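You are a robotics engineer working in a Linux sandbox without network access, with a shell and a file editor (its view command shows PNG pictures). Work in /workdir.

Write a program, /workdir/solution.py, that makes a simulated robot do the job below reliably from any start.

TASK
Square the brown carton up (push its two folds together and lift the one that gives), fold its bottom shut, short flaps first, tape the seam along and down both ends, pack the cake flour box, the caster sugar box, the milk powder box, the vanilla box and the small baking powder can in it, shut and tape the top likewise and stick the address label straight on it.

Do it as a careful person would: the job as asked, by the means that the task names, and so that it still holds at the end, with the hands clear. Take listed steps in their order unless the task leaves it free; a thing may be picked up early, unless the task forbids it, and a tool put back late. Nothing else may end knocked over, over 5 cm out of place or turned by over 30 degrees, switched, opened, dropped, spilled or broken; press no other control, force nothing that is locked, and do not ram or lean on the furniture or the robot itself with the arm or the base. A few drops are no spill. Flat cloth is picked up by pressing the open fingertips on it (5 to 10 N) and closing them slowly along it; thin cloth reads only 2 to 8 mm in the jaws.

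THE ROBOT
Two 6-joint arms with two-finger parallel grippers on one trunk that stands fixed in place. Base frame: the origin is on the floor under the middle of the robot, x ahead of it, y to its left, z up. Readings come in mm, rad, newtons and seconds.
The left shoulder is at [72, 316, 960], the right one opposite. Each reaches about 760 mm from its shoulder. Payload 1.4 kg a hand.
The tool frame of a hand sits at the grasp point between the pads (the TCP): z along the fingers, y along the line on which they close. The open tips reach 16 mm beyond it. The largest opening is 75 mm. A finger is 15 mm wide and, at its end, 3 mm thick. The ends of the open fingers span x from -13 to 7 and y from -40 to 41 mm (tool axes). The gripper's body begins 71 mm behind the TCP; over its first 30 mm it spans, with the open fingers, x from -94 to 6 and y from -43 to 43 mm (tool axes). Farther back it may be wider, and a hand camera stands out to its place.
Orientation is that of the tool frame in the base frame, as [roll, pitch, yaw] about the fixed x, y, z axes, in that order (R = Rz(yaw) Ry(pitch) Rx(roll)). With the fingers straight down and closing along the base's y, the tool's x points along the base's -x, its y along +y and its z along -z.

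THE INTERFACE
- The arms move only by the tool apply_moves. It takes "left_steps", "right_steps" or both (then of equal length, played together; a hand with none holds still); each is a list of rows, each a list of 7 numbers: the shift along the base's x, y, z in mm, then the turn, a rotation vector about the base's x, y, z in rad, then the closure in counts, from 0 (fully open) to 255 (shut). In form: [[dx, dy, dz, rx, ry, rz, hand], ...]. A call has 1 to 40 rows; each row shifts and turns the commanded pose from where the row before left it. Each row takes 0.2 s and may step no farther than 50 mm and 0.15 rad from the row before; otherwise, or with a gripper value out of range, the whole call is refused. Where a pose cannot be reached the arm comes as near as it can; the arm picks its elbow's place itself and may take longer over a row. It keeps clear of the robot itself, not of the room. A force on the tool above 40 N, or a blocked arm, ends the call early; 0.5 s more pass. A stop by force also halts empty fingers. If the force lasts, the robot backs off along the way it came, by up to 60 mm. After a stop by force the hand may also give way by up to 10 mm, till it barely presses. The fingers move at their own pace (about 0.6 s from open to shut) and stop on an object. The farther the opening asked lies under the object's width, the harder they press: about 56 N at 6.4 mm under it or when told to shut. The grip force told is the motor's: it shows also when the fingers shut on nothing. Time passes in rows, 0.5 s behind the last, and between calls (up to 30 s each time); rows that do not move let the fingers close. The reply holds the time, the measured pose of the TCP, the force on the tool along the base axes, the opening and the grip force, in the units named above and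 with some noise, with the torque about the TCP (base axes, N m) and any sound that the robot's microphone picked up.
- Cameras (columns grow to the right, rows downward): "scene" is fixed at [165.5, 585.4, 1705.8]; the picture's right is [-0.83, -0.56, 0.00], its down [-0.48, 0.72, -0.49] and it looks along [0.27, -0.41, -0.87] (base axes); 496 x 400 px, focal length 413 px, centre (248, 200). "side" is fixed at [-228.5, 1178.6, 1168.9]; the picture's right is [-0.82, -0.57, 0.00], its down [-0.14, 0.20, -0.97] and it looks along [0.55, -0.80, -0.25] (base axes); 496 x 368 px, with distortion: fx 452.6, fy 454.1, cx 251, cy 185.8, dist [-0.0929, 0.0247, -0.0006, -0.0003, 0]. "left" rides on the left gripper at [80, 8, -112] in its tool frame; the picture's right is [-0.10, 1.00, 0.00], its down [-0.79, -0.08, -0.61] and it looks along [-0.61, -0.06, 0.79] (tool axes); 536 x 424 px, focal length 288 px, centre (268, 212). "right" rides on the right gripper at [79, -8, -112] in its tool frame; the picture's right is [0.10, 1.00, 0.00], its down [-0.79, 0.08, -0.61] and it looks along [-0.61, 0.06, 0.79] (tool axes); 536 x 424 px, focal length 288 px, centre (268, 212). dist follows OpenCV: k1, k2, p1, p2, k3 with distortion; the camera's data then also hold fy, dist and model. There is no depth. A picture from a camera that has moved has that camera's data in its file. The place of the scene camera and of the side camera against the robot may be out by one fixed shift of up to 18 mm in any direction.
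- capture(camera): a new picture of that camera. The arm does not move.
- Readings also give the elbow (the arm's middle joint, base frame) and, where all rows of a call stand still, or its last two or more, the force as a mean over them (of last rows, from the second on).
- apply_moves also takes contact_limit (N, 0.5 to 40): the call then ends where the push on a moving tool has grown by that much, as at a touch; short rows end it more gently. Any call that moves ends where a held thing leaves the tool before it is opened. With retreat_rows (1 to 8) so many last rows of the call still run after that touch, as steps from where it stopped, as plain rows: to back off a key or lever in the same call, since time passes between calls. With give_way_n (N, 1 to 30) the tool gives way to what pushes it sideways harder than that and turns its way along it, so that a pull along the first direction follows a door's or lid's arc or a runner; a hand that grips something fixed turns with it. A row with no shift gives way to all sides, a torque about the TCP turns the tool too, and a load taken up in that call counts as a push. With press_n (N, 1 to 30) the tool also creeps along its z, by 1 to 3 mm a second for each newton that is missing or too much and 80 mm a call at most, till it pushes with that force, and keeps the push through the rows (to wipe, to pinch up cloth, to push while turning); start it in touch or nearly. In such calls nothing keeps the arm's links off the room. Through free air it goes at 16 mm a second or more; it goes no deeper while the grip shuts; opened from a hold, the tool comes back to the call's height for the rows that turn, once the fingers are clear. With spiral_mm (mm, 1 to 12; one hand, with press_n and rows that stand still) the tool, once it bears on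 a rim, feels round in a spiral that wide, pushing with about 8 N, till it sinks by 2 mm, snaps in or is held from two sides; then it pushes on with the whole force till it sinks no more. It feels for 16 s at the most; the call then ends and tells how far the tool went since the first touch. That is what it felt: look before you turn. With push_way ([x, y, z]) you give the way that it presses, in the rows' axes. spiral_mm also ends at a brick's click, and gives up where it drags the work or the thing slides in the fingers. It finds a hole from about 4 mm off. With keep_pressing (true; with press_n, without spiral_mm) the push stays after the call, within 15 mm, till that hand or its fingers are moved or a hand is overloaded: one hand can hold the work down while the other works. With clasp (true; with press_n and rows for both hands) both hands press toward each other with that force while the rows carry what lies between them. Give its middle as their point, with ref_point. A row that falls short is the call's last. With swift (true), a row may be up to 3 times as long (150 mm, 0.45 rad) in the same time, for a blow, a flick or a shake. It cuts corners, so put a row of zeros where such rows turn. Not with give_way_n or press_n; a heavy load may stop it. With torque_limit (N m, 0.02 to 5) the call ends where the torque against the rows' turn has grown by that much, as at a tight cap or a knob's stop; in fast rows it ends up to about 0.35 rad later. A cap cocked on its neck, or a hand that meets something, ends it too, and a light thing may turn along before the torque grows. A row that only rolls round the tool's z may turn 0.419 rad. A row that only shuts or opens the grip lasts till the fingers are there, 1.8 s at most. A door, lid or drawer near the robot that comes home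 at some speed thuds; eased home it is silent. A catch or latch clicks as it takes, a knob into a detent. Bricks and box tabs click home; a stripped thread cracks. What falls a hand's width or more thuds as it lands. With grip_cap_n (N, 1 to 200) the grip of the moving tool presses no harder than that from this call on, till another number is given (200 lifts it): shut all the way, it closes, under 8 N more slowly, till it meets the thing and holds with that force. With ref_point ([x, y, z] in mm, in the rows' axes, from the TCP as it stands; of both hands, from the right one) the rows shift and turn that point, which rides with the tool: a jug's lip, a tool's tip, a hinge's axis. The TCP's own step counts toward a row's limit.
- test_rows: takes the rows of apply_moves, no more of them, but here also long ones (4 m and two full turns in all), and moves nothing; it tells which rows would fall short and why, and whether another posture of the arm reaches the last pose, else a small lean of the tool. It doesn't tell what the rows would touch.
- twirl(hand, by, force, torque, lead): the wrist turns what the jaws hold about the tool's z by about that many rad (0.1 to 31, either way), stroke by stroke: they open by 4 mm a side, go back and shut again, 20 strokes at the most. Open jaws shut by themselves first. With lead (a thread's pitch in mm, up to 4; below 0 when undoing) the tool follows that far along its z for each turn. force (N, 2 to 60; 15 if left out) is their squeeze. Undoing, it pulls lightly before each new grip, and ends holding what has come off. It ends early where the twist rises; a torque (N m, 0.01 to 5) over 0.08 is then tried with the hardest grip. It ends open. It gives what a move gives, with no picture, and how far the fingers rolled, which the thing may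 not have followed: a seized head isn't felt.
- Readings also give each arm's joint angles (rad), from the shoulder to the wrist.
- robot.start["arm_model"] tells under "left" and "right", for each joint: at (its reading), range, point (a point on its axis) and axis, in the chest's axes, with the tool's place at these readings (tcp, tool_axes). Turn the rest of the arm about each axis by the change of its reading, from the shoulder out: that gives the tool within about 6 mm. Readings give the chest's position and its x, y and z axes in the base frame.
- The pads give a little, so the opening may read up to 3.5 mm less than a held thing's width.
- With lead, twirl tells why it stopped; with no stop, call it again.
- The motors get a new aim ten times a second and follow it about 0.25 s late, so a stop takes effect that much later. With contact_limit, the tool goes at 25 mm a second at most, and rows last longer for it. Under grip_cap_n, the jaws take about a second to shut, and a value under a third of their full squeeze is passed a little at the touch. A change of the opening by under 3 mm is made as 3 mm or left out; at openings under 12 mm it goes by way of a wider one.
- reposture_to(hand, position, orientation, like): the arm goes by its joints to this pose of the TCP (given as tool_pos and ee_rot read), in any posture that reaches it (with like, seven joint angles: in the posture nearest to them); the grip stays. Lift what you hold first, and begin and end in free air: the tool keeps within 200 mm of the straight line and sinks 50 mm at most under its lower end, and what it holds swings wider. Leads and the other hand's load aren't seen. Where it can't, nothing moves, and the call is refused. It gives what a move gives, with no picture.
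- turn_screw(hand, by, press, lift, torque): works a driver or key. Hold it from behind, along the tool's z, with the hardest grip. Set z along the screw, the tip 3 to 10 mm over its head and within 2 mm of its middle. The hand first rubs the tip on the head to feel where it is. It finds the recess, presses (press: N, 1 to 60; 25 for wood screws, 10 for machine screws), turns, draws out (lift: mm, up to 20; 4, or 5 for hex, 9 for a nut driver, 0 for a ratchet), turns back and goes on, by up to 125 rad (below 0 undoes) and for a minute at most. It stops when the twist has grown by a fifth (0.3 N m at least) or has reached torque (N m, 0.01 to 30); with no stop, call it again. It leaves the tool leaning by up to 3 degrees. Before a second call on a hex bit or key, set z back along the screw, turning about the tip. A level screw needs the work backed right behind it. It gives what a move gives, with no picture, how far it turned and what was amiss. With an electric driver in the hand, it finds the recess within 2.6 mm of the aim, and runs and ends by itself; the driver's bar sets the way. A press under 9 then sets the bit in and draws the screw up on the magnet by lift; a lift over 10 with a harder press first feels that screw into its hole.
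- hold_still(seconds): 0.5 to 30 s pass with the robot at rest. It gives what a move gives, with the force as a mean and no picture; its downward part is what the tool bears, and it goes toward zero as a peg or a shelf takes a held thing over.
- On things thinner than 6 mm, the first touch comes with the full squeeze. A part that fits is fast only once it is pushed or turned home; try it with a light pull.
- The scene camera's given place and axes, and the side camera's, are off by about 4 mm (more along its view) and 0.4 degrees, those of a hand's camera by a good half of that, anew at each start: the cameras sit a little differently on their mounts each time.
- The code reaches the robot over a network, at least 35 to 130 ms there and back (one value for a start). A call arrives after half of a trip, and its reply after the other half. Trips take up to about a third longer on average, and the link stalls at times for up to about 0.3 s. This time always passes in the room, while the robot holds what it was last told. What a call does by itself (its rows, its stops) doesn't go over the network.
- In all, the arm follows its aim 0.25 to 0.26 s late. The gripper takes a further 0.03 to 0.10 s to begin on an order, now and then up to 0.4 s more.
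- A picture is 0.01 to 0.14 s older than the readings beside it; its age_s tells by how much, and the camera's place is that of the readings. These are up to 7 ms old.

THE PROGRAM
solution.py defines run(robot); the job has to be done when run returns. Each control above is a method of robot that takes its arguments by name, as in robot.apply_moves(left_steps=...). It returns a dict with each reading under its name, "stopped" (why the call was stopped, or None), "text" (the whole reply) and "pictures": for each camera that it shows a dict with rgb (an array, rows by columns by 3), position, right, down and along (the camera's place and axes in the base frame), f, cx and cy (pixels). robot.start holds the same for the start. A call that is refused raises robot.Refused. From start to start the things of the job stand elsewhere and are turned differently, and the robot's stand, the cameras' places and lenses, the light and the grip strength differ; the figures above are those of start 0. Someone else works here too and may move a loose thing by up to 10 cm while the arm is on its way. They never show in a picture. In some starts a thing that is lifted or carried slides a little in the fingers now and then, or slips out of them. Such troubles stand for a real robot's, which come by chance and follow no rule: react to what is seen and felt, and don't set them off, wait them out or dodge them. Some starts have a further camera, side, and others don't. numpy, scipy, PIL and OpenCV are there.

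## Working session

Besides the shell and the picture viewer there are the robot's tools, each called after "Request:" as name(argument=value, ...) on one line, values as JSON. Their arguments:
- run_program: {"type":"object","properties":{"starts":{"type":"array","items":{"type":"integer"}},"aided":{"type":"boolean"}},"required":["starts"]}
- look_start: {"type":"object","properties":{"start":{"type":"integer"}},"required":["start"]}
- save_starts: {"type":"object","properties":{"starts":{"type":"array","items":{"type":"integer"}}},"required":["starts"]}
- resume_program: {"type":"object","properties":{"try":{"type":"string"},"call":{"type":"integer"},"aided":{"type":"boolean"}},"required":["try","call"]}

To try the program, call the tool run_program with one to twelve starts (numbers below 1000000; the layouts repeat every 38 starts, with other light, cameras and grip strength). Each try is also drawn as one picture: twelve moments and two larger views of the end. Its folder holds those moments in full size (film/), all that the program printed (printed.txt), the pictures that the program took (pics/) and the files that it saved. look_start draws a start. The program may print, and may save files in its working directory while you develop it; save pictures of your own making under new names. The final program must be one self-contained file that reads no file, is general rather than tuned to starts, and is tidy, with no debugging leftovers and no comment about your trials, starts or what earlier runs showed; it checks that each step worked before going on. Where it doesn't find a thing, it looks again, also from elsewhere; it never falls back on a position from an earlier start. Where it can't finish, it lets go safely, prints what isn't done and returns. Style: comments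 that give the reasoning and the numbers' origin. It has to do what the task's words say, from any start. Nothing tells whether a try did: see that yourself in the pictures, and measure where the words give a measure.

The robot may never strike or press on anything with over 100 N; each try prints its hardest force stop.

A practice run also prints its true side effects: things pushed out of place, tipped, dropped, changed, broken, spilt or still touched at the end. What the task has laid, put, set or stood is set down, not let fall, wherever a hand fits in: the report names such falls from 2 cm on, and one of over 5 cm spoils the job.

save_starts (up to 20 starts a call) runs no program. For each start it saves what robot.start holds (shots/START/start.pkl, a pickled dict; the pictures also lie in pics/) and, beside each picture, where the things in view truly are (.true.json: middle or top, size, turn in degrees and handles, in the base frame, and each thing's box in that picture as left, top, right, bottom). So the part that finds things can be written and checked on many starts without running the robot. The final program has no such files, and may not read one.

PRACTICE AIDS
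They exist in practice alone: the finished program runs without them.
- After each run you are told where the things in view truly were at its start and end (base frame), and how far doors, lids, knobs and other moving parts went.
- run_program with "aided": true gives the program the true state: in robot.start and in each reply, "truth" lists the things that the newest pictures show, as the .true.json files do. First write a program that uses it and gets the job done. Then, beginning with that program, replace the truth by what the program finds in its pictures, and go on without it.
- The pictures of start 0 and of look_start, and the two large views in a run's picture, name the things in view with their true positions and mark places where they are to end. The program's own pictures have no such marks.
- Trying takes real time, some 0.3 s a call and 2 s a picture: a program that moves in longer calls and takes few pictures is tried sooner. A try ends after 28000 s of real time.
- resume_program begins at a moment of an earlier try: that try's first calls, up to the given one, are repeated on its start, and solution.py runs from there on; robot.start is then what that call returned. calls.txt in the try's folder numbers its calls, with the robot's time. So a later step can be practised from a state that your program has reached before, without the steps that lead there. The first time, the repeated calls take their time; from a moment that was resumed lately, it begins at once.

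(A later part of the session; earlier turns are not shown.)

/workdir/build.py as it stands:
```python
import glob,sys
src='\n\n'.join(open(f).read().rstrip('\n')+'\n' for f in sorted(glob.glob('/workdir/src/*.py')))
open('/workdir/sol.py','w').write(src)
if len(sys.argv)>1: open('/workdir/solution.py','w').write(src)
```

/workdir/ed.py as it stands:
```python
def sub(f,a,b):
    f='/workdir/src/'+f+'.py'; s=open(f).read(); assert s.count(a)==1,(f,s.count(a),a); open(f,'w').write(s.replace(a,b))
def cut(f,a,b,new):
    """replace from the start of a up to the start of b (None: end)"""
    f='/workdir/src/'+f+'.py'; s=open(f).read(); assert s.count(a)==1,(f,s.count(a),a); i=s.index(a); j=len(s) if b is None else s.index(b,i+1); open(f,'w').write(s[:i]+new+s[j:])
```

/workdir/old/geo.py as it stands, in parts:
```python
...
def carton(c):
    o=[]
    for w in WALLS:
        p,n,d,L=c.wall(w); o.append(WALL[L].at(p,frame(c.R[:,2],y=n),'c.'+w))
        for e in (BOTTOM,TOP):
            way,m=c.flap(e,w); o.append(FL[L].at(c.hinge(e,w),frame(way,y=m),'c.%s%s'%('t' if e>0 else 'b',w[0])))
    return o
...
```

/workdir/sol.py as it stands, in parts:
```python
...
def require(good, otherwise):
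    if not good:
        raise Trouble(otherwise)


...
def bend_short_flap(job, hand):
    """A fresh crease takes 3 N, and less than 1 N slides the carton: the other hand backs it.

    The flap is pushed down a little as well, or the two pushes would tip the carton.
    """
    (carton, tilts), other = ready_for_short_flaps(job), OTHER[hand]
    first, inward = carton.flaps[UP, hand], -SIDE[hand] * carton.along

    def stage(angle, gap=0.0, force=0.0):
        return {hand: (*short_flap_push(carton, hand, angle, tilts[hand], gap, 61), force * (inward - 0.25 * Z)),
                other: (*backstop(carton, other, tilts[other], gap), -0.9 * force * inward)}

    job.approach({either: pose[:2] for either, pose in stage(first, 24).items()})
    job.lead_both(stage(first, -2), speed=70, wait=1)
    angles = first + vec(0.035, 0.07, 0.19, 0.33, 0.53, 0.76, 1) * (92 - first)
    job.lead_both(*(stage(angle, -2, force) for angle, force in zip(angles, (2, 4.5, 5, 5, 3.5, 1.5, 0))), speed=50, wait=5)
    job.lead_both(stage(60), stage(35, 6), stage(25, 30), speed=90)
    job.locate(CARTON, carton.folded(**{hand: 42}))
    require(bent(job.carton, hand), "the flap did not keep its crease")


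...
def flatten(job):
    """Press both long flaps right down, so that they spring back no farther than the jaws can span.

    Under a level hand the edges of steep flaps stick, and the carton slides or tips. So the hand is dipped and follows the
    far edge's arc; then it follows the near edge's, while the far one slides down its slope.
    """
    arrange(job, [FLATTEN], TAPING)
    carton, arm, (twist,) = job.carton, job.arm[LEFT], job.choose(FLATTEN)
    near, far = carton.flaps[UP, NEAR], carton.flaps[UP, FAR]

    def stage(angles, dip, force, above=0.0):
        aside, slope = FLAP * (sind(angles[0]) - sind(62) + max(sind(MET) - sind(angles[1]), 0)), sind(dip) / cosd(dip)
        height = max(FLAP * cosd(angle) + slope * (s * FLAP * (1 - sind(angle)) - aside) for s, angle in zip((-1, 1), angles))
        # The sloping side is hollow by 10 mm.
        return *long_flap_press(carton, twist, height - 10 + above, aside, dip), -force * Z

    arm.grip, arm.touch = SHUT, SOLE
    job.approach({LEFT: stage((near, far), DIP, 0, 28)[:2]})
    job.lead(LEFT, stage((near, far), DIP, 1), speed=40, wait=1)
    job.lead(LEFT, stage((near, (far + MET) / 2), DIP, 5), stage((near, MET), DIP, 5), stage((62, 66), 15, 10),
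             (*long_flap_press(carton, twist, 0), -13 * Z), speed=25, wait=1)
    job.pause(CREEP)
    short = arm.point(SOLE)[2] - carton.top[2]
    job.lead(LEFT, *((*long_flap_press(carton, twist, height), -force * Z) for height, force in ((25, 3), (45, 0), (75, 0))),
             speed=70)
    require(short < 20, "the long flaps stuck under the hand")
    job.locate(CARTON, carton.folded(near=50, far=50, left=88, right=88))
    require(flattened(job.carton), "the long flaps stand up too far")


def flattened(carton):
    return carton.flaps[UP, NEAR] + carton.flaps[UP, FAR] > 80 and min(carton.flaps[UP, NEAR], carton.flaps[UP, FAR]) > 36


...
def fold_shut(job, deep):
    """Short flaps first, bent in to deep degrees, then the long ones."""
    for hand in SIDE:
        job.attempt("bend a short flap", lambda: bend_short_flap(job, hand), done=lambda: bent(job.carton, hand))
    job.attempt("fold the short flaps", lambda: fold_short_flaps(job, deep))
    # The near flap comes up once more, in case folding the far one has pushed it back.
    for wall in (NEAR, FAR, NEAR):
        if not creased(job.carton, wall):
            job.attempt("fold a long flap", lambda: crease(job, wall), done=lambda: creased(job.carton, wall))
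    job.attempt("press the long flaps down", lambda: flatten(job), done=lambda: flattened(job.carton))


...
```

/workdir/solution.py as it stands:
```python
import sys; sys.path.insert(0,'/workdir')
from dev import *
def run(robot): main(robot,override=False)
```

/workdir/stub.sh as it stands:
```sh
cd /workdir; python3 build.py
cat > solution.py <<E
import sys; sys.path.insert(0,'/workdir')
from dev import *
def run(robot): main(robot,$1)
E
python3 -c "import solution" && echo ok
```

```bash
cd /workdir && for s in 247 259 261 249 251; do echo == $s; grep "bend_short_flap:1[3-6]" runs/094_start$s/moves.txt | awk '$1>400' | grep -E "flap:(15|14) " | head -6 | cut -c1-160; grep -E "^#(4[89]|5)[0-9]+ (bend|pack:35)" runs/094_start$s/log.txt | tail -5 | cut -c1-75; done
```

```text
== 247
528 bend_short_flap:15  l[429  47 841] e[2 0 3] r[-1  0  1] F[-4  2  0] w0.0 r[514 -83 820] e[-8  5 -3] r[1 2 1] F[ 2  0 -1] w0.0
549 bend_short_flap:15  l[426  55 856] e[  8 -12  19] r[-3 -2  0] F[-5  1  5] w0.0 r[504 -69 818] e[-6  2 -4] r[0 2 0] F[ 2  0 -2] w0.0
570 bend_short_flap:15  l[415  76 847] e[ 5 -7  9] r[-1 -1  0] F[-4  3  2] w0.0 r[502 -57 823] e[4 0 1] r[1 0 0] F[ 2  0 -1] w0.0
582 bend_short_flap:15  l[378 136 821] e[ 0  0 -1] r[ 1 -1  0] F[-3  2  1] w0.0 r[463  -6 848] e[-1 -1 13] r[2 1 0] F[-6 -4  2] w0.0
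#508 pack:35 carton (452,28,793) az131 sk91 -40,-33,-8,-8 m0.52/2v 2s d(-1,
#533 bend_short_flap:17 carton (463,33,790) az123 sk92 -8,-28,-8,-12 m0.51/
#554 bend_short_flap:17 carton (455,48,791) az122 sk91 1,-28,-8,-8 m0.54/2v
#575 bend_short_flap:17 carton (454,50,790) az122 sk90 42,-26,-7,-9 m0.57/2
#587 bend_short_flap:17 carton (454,48,789) az121 sk91 44,46,-7,-12 m0.57/2
== 259
515 bend_short_flap:15  l[353  10 843] e[-1 -3  5] r[-1  0  0] F[-3  3  0] w0.0 r[ 420 -132  824] e[-3  5  2] r[1 0 1] F[ 3  0 -1] w0.0
536 bend_short_flap:15  l[358  17 855] e[  9 -12  17] r[-3 -2  0] F[-3  3  4] w0.0 r[ 411 -122  820] e[-1  3 -3] r[0 0 0] F[ 3  0 -2] w0.0
557 bend_short_flap:15  l[347  27 851] e[  1 -14  13] r[-3  0 -1] F[-4  2  3] w0.0 r[ 403 -113  821] e[-2  1 -2] r[0 1 0] F[ 2  0 -1] w0.0
569 bend_short_flap:15  l[324 100 823] e[ 3 -2  1] r[0 0 0] F[-3  2  1] w0.0 r[375 -54 842] e[-2  0  6] r[0 1 0] F[-4 -4  3] w0.0
#507 pack:35 carton (391,-25,793) az115 sk92 -37,-33,-10,-7 m0.52/2v 2s d(2
#520 bend_short_flap:17 carton (385,-10,793) az113 sk93 -8,-26,-9,-6 m0.45/
#541 bend_short_flap:17 carton (381,-1,792) az111 sk92 -1,-24,-11,-7 m0.54/
#562 bend_short_flap:17 carton (379,2,791) az110 sk92 42,-25,-9,-8 m0.54/2v
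#574 bend_short_flap:17 carton (380,-0,791) az109 sk92 42,48,-8,-10 m0.56/2
== 261
517 bend_short_flap:15  l[371 101 842] e[ 6 -2  1] r[-1 -1  1] F[-3  2  0] w0.0 r[458 -24 823] e[-9  3 -1] r[0 2 0] F[ 2  1 -1] w0.0
538 bend_short_flap:15  l[364 112 845] e[ 6 -8  6] r[-2 -1  0] F[-4  2  2] w0.0 r[453 -13 823] e[-2  2  1] r[0 0 0] F[ 1  0 -1] w0.0
550 bend_short_flap:15  l[324 175 826] e[6 0 3] r[ 0 -1  0] F[-2  1  1] w0.0 r[410  38 847] e[-2  0 10] r[ 1  2 -1] F[-6 -5  2] w0.0
#486 pack:35 carton (412,73,794) az127 sk91 -33,-35,-10,-6 m0.56/2v 2s d(-0
#509 pack:35 carton (412,75,794) az128 sk91 -35,-36,-8,-6 m0.56/2v 2s d(-1,
#522 bend_short_flap:17 carton (402,89,794) az126 sk91 -4,-26,-8,-8 m0.57/2
#543 bend_short_flap:17 carton (400,92,792) az125 sk91 44,-27,-9,-8 m0.59/2
#555 bend_short_flap:17 carton (401,92,792) az125 sk91 44,44,-8,-10 m0.58/2
== 249
536 bend_short_flap:15  l[400 124 845] e[-7 -4  6] r[-2  1 -1] F[-5  2  2] w0.0 r[423 -30 827] e[1 6 3] r[ 1 -1  0] F[-4 -2  1] w0.0
548 bend_short_flap:15  l[404 197 826] e[ 4 -2  1] r[ 0 -1  0] F[ 3  1 -1] w0.0 r[410  45 849] e[ 1 11  9] r[3 0 1] F[-4 -3  2] w0.0
#481 pack:35 carton (429,78,793) az96 sk92 -38,-32,-10,-7 m0.55/2v 2s d(2,1
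#505 pack:35 carton (429,79,793) az96 sk92 -38,-32,-11,-8 m0.55/2v 2s d(1,1
#528 pack:35 carton (429,79,793) az96 sk92 -37,-32,-10,-8 m0.55/2v 2s d(1,1
#541 bend_short_flap:17 carton (428,86,794) az94 sk93 47,-27,-11,-8 m0.55/2
#553 bend_short_flap:17 carton (425,82,793) az94 sk93 47,45,-10,-8 m0.56/2v
== 251
550 bend_short_flap:15  l[420  90 849] e[ 4 -8  9] r[-2 -1 -1] F[-4  1  2] w0.0 r[488 -46 838] e[ 1  5 14] r[2 0 0] F[ 1 -2  4] w0.0
562 bend_short_flap:15  l[395 161 828] e[ 5 -1  3] r[ 0 -1  0] F[-2  1  1] w0.0 r[452  11 848] e[-6  1 11] r[1 1 0] F[-7 -5  2] w0.0
#495 pack:35 carton (455,60,794) az116 sk91 -35,-37,-9,-7 m0.51/2v 2s d(1,3
#519 pack:35 carton (455,60,794) az116 sk91 -36,-37,-9,-7 m0.51/2v 2s d(1,3
#542 pack:35 carton (454,60,794) az116 sk91 -35,-37,-9,-8 m0.51/2v 2s d(1,3
#555 bend_short_flap:17 carton (455,67,793) az115 sk91 44,-31,-8,-9 m0.49/2
#567 bend_short_flap:17 carton (455,62,794) az114 sk92 45,46,-8,-9 m0.51/2v
```

```bash
cd /workdir && cat > /tmp/e1.py <<'E'
from ed import *
sub('i_shut','''    first, inward = carton.flaps[UP, hand], -SIDE[hand] * carton.along
''','''    first, inward = carton.flaps[UP, hand], -SIDE[hand] * carton.along
    # Far out, the push is lightest on the empty carton; from a splayed flap the fingertip would slip there.
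    out = 50 if job.packed else 61
''')
sub('i_shut','tilts[hand], gap, 61), force','tilts[hand], gap, out), force')
sub('i_shut','''    require(flattened(job.carton), "the long flaps stand up too far")


def flattened(carton):
    return carton.flaps[UP, NEAR] + carton.flaps[UP, FAR] > 80 and min(carton.flaps[UP, NEAR], carton.flaps[UP, FAR]) > 36
''','')
sub('i_shut','lambda: flatten(job), done=lambda: flattened(job.carton))','lambda: flatten(job))')
E
python3 - < /tmp/e1.py; grep "== ck8" runs/094_start{247,259,261,231}/log.txt | cut -c1-100; bash stub.sh "frm=('094_start247',8),upto=9"
```

```text
runs/094_start247/log.txt:-- packing cpu 29s == ck8 call 509 t1007
runs/094_start259/log.txt:-- packing cpu 28s == ck8 call 508 t1029
runs/094_start261/log.txt:-- packing cpu 30s == ck8 call 510 t1063
runs/094_start231/log.txt:-- packing cpu 26s == ck8 call 517 t1059
ok
```

```bash
cd /workdir && cat solution.py | head -30 && ls runs | tail -15 && cat stub.sh
```

```text
import sys; sys.path.insert(0,'/workdir')
from dev import *
def run(robot): main(robot,frm=('094_start247',8),upto=9)
093_start210
094_start231
094_start234
094_start236
094_start239
094_start247
094_start249
094_start251
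094_start257
094_start259
094_start261
rep_start204
rep_start208
rep_start210
rep_start212
cd /workdir; python3 build.py
cat > solution.py <<E
import sys; sys.path.insert(0,'/workdir')
from dev import *
def run(robot): main(robot,$1)
E
python3 -c "import solution" && echo ok
```

```bash
cd /workdir && cat src/i_shut.py
```

```text
# ----------------------------------------------------------------------------------------------
# Folding an end shut. Each flap is creased beyond its place and held, since it springs back.
# ----------------------------------------------------------------------------------------------
SHORT_TILTS = {LEFT: (22, 10, 34), RIGHT: (26, 36, 46)}
FLAT_ENOUGH = 84    # a long flap jams against the side of a short one that stands up more than this


def backstop(carton, hand, tilt, gap):
    """The fingertip on its end wall, just under the crease."""
    return short_flap_push(carton, hand, 0, tilt, gap, -14)


def short_flap_work(hand):
    def stages(carton, tilt):
        before = short_flap_push(carton, hand, min(carton.flaps[UP, hand], 0), tilt, 20, 61)
        pushes = [short_flap_push(carton, hand, angle, tilt) for angle in (45, 90, 120, 160)]
        return [{hand: pose} for pose in (before, backstop(carton, hand, tilt, 15), *pushes)]

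    return Work(stages, SHORT_TILTS[hand])


SHORT_FLAP = {hand: short_flap_work(hand) for hand in SIDE}


def ready_for_short_flaps(job):
    arrange(job, SHORT_FLAP.values(), shutting(job))
    for arm in job.arm.values():
        arm.grip, arm.touch = SHUT, TIP
    return job.carton, {hand: job.choose(SHORT_FLAP[hand])[0] for hand in SIDE}


def bend_short_flap(job, hand):
    """A fresh crease takes 3 N, and less than 1 N slides the carton: the other hand backs it.

    The flap is pushed down a little as well, or the two pushes would tip the carton.
    """
    (carton, tilts), other = ready_for_short_flaps(job), OTHER[hand]
    first, inward = carton.flaps[UP, hand], -SIDE[hand] * carton.along
    # Far out, the push is lightest on the empty carton; from a splayed flap the fingertip would slip there.
    out = 50 if job.packed else 61

    def stage(angle, gap=0.0, force=0.0):
        return {hand: (*short_flap_push(carton, hand, angle, tilts[hand], gap, out), force * (inward - 0.25 * Z)),
                other: (*backstop(carton, other, tilts[other], gap), -0.9 * force * inward)}

    job.approach({either: pose[:2] for either, pose in stage(first, 24).items()})
    job.lead_both(stage(first, -2), speed=70, wait=1)
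    angles = first + vec(0.035, 0.07, 0.19, 0.33, 0.53, 0.76, 1) * (92 - first)
    job.lead_both(*(stage(angle, -2, force) for angle, force in zip(angles, (2, 4.5, 5, 5, 3.5, 1.5, 0))), speed=50, wait=5)
    job.lead_both(stage(60), stage(35, 6), stage(25, 30), speed=90)
    job.locate(CARTON, carton.folded(**{hand: 42}))
    require(bent(job.carton, hand), "the flap did not keep its crease")


def bent(carton, hand):
    return carton.flaps[UP, hand] > 15


def fold_short_flaps(job, deep):
    """Once both are bent they are pushed on together, so that the pushes cancel."""
    carton, tilts = ready_for_short_flaps(job)

    def stage(angles, gap=0.0):
        return {hand: short_flap_push(carton, hand, angle, tilts[hand], gap)
                for hand, angle in zip(SIDE, np.broadcast_to(angles, 2))}

    first = [carton.flaps[UP, hand] for hand in SIDE]
    job.approach(stage(first, 22))
    job.lead_both(*map(stage, np.linspace(first, [deep, deep], 8)), speed=90, wait=2)
    job.pause(CREEP)
    rest = 0.55 * deep
    job.lead_both(*map(stage, np.linspace(deep, rest - 10, 5)[1:]), stage(rest - 10, 30), speed=90)
    carton = job.locate(CARTON, carton.folded(left=rest, right=rest))
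    require(min(carton.flaps[UP, hand] for hand in SIDE) > 35, "a short flap is not folded")


def end_pinch(carton, wall, angle):
    """The left jaws round a long flap's end: turned about the seam, they bend it without pushing the carton."""
    return flap_pinch(carton, wall, angle, 76 if wall == NEAR else 79, 98, 55)


# The far flap cannot go as far as the near one, for the hand would meet that.
CREASED_TO = {NEAR: (74, 70, 66), FAR: (54, 50, 46)}


def creasing(wall):
    def stages(carton, most):
        first = carton.flaps[UP, wall]
        return [{LEFT: backed(end_pinch(carton, wall, angle), by)}
                for angle, by in ((first, 50), (first, 0), (0.6 * most, 50), (0.5 * most, 0), (most, 0))]

    return Work(stages, CREASED_TO[wall])


CREASE = {wall: creasing(wall) for wall in (NEAR, FAR)}


def short_flap_hold(carton, twist, lean, height):
    """The right hand's sloping side across both short flaps, out of the near flap's way."""
    return sole_down(carton.top + 31 * carton.away + height * Z, rot(Z, twist) @ carton.away, lean)


HOLD_SHORT_FLAPS = Work(lambda carton, lean, twist: [{RIGHT: short_flap_hold(carton, twist, lean, up)} for up in (-6, 80)],
                        (10, 15), (88, 80, 96))


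def crease(job, wall):
    flaps = job.carton.flaps
    # Over the goods the short flaps cannot be creased enough to stay down: the right hand holds them.
    hold = max(flaps[UP, NEAR], flaps[UP, FAR]) < 20 and min(flaps[UP, hand] for hand in SIDE) < FLAT_ENOUGH
    arrange(job, [CREASE[wall]] + [HOLD_SHORT_FLAPS] * int(hold), [CREASE[FAR], FLATTEN, *TAPING])
    carton, arm, (most,) = job.carton, job.arm[LEFT], job.choose(CREASE[wall])
    first, rest = carton.flaps[UP, wall], 0.58 * most
    goals = {LEFT: backed(end_pinch(carton, wall, first), 48)}
    if hold:
        lean, twist = job.choose(HOLD_SHORT_FLAPS)
        job.arm[RIGHT].grip, job.arm[RIGHT].touch = SHUT, SOLE
        job.approach({RIGHT: short_flap_hold(carton, twist, lean, 62)})
        job.lead(RIGHT, short_flap_hold(carton, twist, lean, 35), (*short_flap_hold(carton, twist, lean, -6), -4 * Z),
                 speed=60, wait=1)
        job.note(CARTON, carton.folded(left=90, right=90))
        goals[RIGHT] = job.arm[RIGHT].aim
    arm.grip, arm.touch = jaws(32), 0 * Z
    job.approach(goals, still=(RIGHT,))
    job.lead(LEFT, end_pinch(carton, wall, first), speed=70, wait=1)
    job.grip({LEFT: SHUT}, wait=5)
    require(1 < arm.width < 6, "the fingers missed the flap")
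    # Pressing down with 5 N keeps the carton on the table.
    angles = np.linspace(first, most, 9)
    job.lead(LEFT, *((*end_pinch(carton, wall, angle), -5 * Z) for angle in angles[:5]), speed=60, wait=int(hold))
    if hold:
        job.lead(RIGHT, (*short_flap_hold(carton, twist, lean, 10), 0 * Z), short_flap_hold(carton, twist, lean, 80), speed=100)
        job.travel({RIGHT: PARKED[RIGHT]})
    job.lead(LEFT, *(end_pinch(carton, wall, angle) for angle in angles[5:]), speed=60, wait=1)
    job.pause(CREEP / 2)
    job.lead(LEFT, end_pinch(carton, wall, (most + rest) / 2), (*end_pinch(carton, wall, rest), 0 * Z), speed=70)
    job.grip({LEFT: jaws(30)}, wait=3)
    job.lead(LEFT, backed(end_pinch(carton, wall, rest), 50))
    job.locate(CARTON, job.carton.folded(**{wall: 0.5 * most}))
    require(creased(job.carton, wall), "the flap did not keep its crease")


def creased(carton, wall):
    """Pressed from above, two flaps that both stand steeper than some 30 degrees lock under the hand."""
    return carton.flaps[UP, wall] > (33 if wall == NEAR else 16)


def long_flap_press(carton, twist, height, aside=0.0, dip=0.0):
    """The left hand's sloping side across the edges of both long flaps, its far end dipped by so many degrees."""
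    middle = carton.top + 55 * carton.along + aside * carton.away + height * Z
    return with_point(middle, rot(carton.along, dip) @ sole_down(middle, rot(Z, twist) @ carton.away, 15)[1], SOLE)


DIP, MET = 22, 56    # dipped so far, the hand meets the near flap when the far one is at this angle
FLATTEN = Work(lambda carton, twist: [{LEFT: long_flap_press(carton, twist, *place)}
                                      for place in ((100, 12, DIP), (46, -20, DIP), (0,), (75,))], (15, 5, 25))


def flatten(job):
    """Press both long flaps right down, so that they spring back no farther than the jaws can span.

    Under a level hand the edges of steep flaps stick, and the carton slides or tips. So the hand is dipped and follows the
    far edge's arc; then it follows the near edge's, while the far one slides down its slope.
    """
    arrange(job, [FLATTEN], TAPING)
    carton, arm, (twist,) = job.carton, job.arm[LEFT], job.choose(FLATTEN)
    near, far = carton.flaps[UP, NEAR], carton.flaps[UP, FAR]

    def stage(angles, dip, force, above=0.0):
        aside, slope = FLAP * (sind(angles[0]) - sind(62) + max(sind(MET) - sind(angles[1]), 0)), sind(dip) / cosd(dip)
        height = max(FLAP * cosd(angle) + slope * (s * FLAP * (1 - sind(angle)) - aside) for s, angle in zip((-1, 1), angles))
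        # The sloping side is hollow by 10 mm.
        return *long_flap_press(carton, twist, height - 10 + above, aside, dip), -force * Z

    arm.grip, arm.touch = SHUT, SOLE
    job.approach({LEFT: stage((near, far), DIP, 0, 28)[:2]})
    job.lead(LEFT, stage((near, far), DIP, 1), speed=40, wait=1)
    job.lead(LEFT, stage((near, (far + MET) / 2), DIP, 5), stage((near, MET), DIP, 5), stage((62, 66), 15, 10),
             (*long_flap_press(carton, twist, 0), -13 * Z), speed=25, wait=1)
    job.pause(CREEP)
    short = arm.point(SOLE)[2] - carton.top[2]
    job.lead(LEFT, *((*long_flap_press(carton, twist, height), -force * Z) for height, force in ((25, 3), (45, 0), (75, 0))),
             speed=70)
    require(short < 20, "the long flaps stuck under the hand")
    job.locate(CARTON, carton.folded(near=50, far=50, left=88, right=88))


def shutting(job):
    """All that is done to an end, for which one place is best."""
    return [*SHORT_FLAP.values(), *CREASE.values(), FLATTEN, *TAPING] + [HOLD_SHORT_FLAPS] * bool(job.packed)


def fold_shut(job, deep):
    """Short flaps first, bent in to deep degrees, then the long ones."""
    for hand in SIDE:
        job.attempt("bend a short flap", lambda: bend_short_flap(job, hand), done=lambda: bent(job.carton, hand))
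    job.attempt("fold the short flaps", lambda: fold_short_flaps(job, deep))
    # The near flap comes up once more, in case folding the far one has pushed it back.
    for wall in (NEAR, FAR, NEAR):
        if not creased(job.carton, wall):
            job.attempt("fold a long flap", lambda: crease(job, wall), done=lambda: creased(job.carton, wall))
    job.attempt("press the long flaps down", lambda: flatten(job))
```

Request:
resume_program(try="094_start247", call=509, aided=true)

```text
start 247: the program ran to its end; ended at 1290 s after 121 calls; force stops 0; side effects: none; picture: runs/095_start247/film.png
truly, at the start (base frame, mm): brown carton middle [452.0, 77.0, 742.0], turned -101.0 degrees; cake flour box middle [587.0, 371.0, 764.0], turned -88.0 degrees; brown carton inside top [408.0, 85.0, 818.0], turned -101.0 degrees; caster sugar box middle [502.0, 368.0, 761.0], turned -88.0 degrees; milk powder box middle [424.0, 411.0, 759.0], turned -88.0 degrees; vanilla box middle [356.0, 404.0, 758.0], turned -88.0 degrees; small baking powder can middle [393.0, 307.0, 764.0], turned -88.0 degrees; address label middle [458.0, -467.0, 823.0], turned -75.0 degrees; label feeder middle [484.0, -460.0, 785.0], turned -75.0 degrees; red tape gun middle [507.0, -302.0, 777.0], turned 15.0 degrees; tape board middle [522.0, -375.0, 744.0], turned -75.0 degrees; brown carton right bottom flap middle [334.0, -89.0, 744.0], turned to -0.0 degrees (shut 90.0, open 0.0); brown carton right wall middle [418.0, -105.0, 744.0], turned to 2.0 degrees (shut 90.0, open 0.0); brown carton back bottom flap middle [337.0, -54.0, 751.0], turned to 0.0 degrees (shut 90.0, open 0.0); brown carton back wall middle [424.0, -71.0, 751.0], turned to 178.0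 degrees (shut 90.0, open 0.0); white goods tray middle [477.0, 367.0, 746.0], turned -88.0 degrees
truly, at the end (base frame, mm): brown carton middle [414.0, -28.0, 792.0], turned 125.0 degrees; cake flour box middle [480.0, 71.0, 768.0], turned -54.0 degrees; brown carton inside top [477.0, 15.0, 748.0], turned 125.0 degrees; caster sugar box middle [421.0, 34.0, 765.0], turned -56.0 degrees; milk powder box middle [480.0, -46.0, 762.0], turned 124.0 degrees; vanilla box middle [545.0, -13.0, 761.0], turned 124.0 degrees; small baking powder can middle [498.0, 45.0, 805.0], turned -47.0 degrees; address label middle [458.0, -467.0, 823.0], turned -75.0 degrees; brown carton front top flap middle [439.0, -11.0, 866.0], turned to 52.4 degrees (shut 90.0, open 0.0); brown carton right top flap middle [435.0, 77.0, 841.0], turned to 87.1 degrees (shut 90.0, open 0.0); brown carton left top flap middle [518.0, -45.0, 841.0], turned to 87.6 degrees (shut 90.0, open 0.0); brown carton back top flap middle [517.0, 44.0, 869.0], turned to 46.4 degrees (shut 90.0, open 0.0); brown carton right wall middle [413.0, 108.0, 792.0], turned to 89.4 degrees (shut 90.0, open 0.0); brown carton left wall middle [540.0, -76.0, 792.0], turned to 89.4 degrees (shut 90.0, open 0.0); brown carton right bottom flap middle [435.0, 77.0, 745.0], turned to 89.7 degrees (shut 90.0, open 0.0); brown carton front bottom flap middle [445.0, -7.0, 742.0], turned to 90.0 degrees (shut 90.0, open 0.0)
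truly, parts that move: brown carton right bottom flap turns from 90 (shut) to 0 (open) degrees: -0 at the start, -0 to 147.8 on the way, 89.7 at the end; brown carton right wall turns from 90 (shut) to 0 (open) degrees: 2 at the start, 2 to 135 on the way, 89.4 at the end; brown carton back bottom flap turns from 90 (shut) to 0 (open) degrees: 0 at the start, -16.3 to 90.3 on the way, 90 at the end; brown carton back wall turns from 90 (shut) to 0 (open) degrees: 178 at the start, 45 to 178 on the way, 90.6 at the end; brown carton left bottom flap turns from 90 (shut) to 0 (open) degrees: 0 at the start, 0 to 140.5 on the way, 89.7 at the end; brown carton left wall turns from 90 (shut) to 0 (open) degrees: 2 at the start, 2 to 135 on the way, 89.4 at the end; brown carton front bottom flap turns from 90 (shut) to 0 (open) degrees: 0 at the start, -1 to 90.3 on the way, 90 at the end; brown carton back top flap turns from 90 (shut) to 0 (open) degrees: 0 at the start, -18.5 to 80.4 on the way, 46.4 at the end
```

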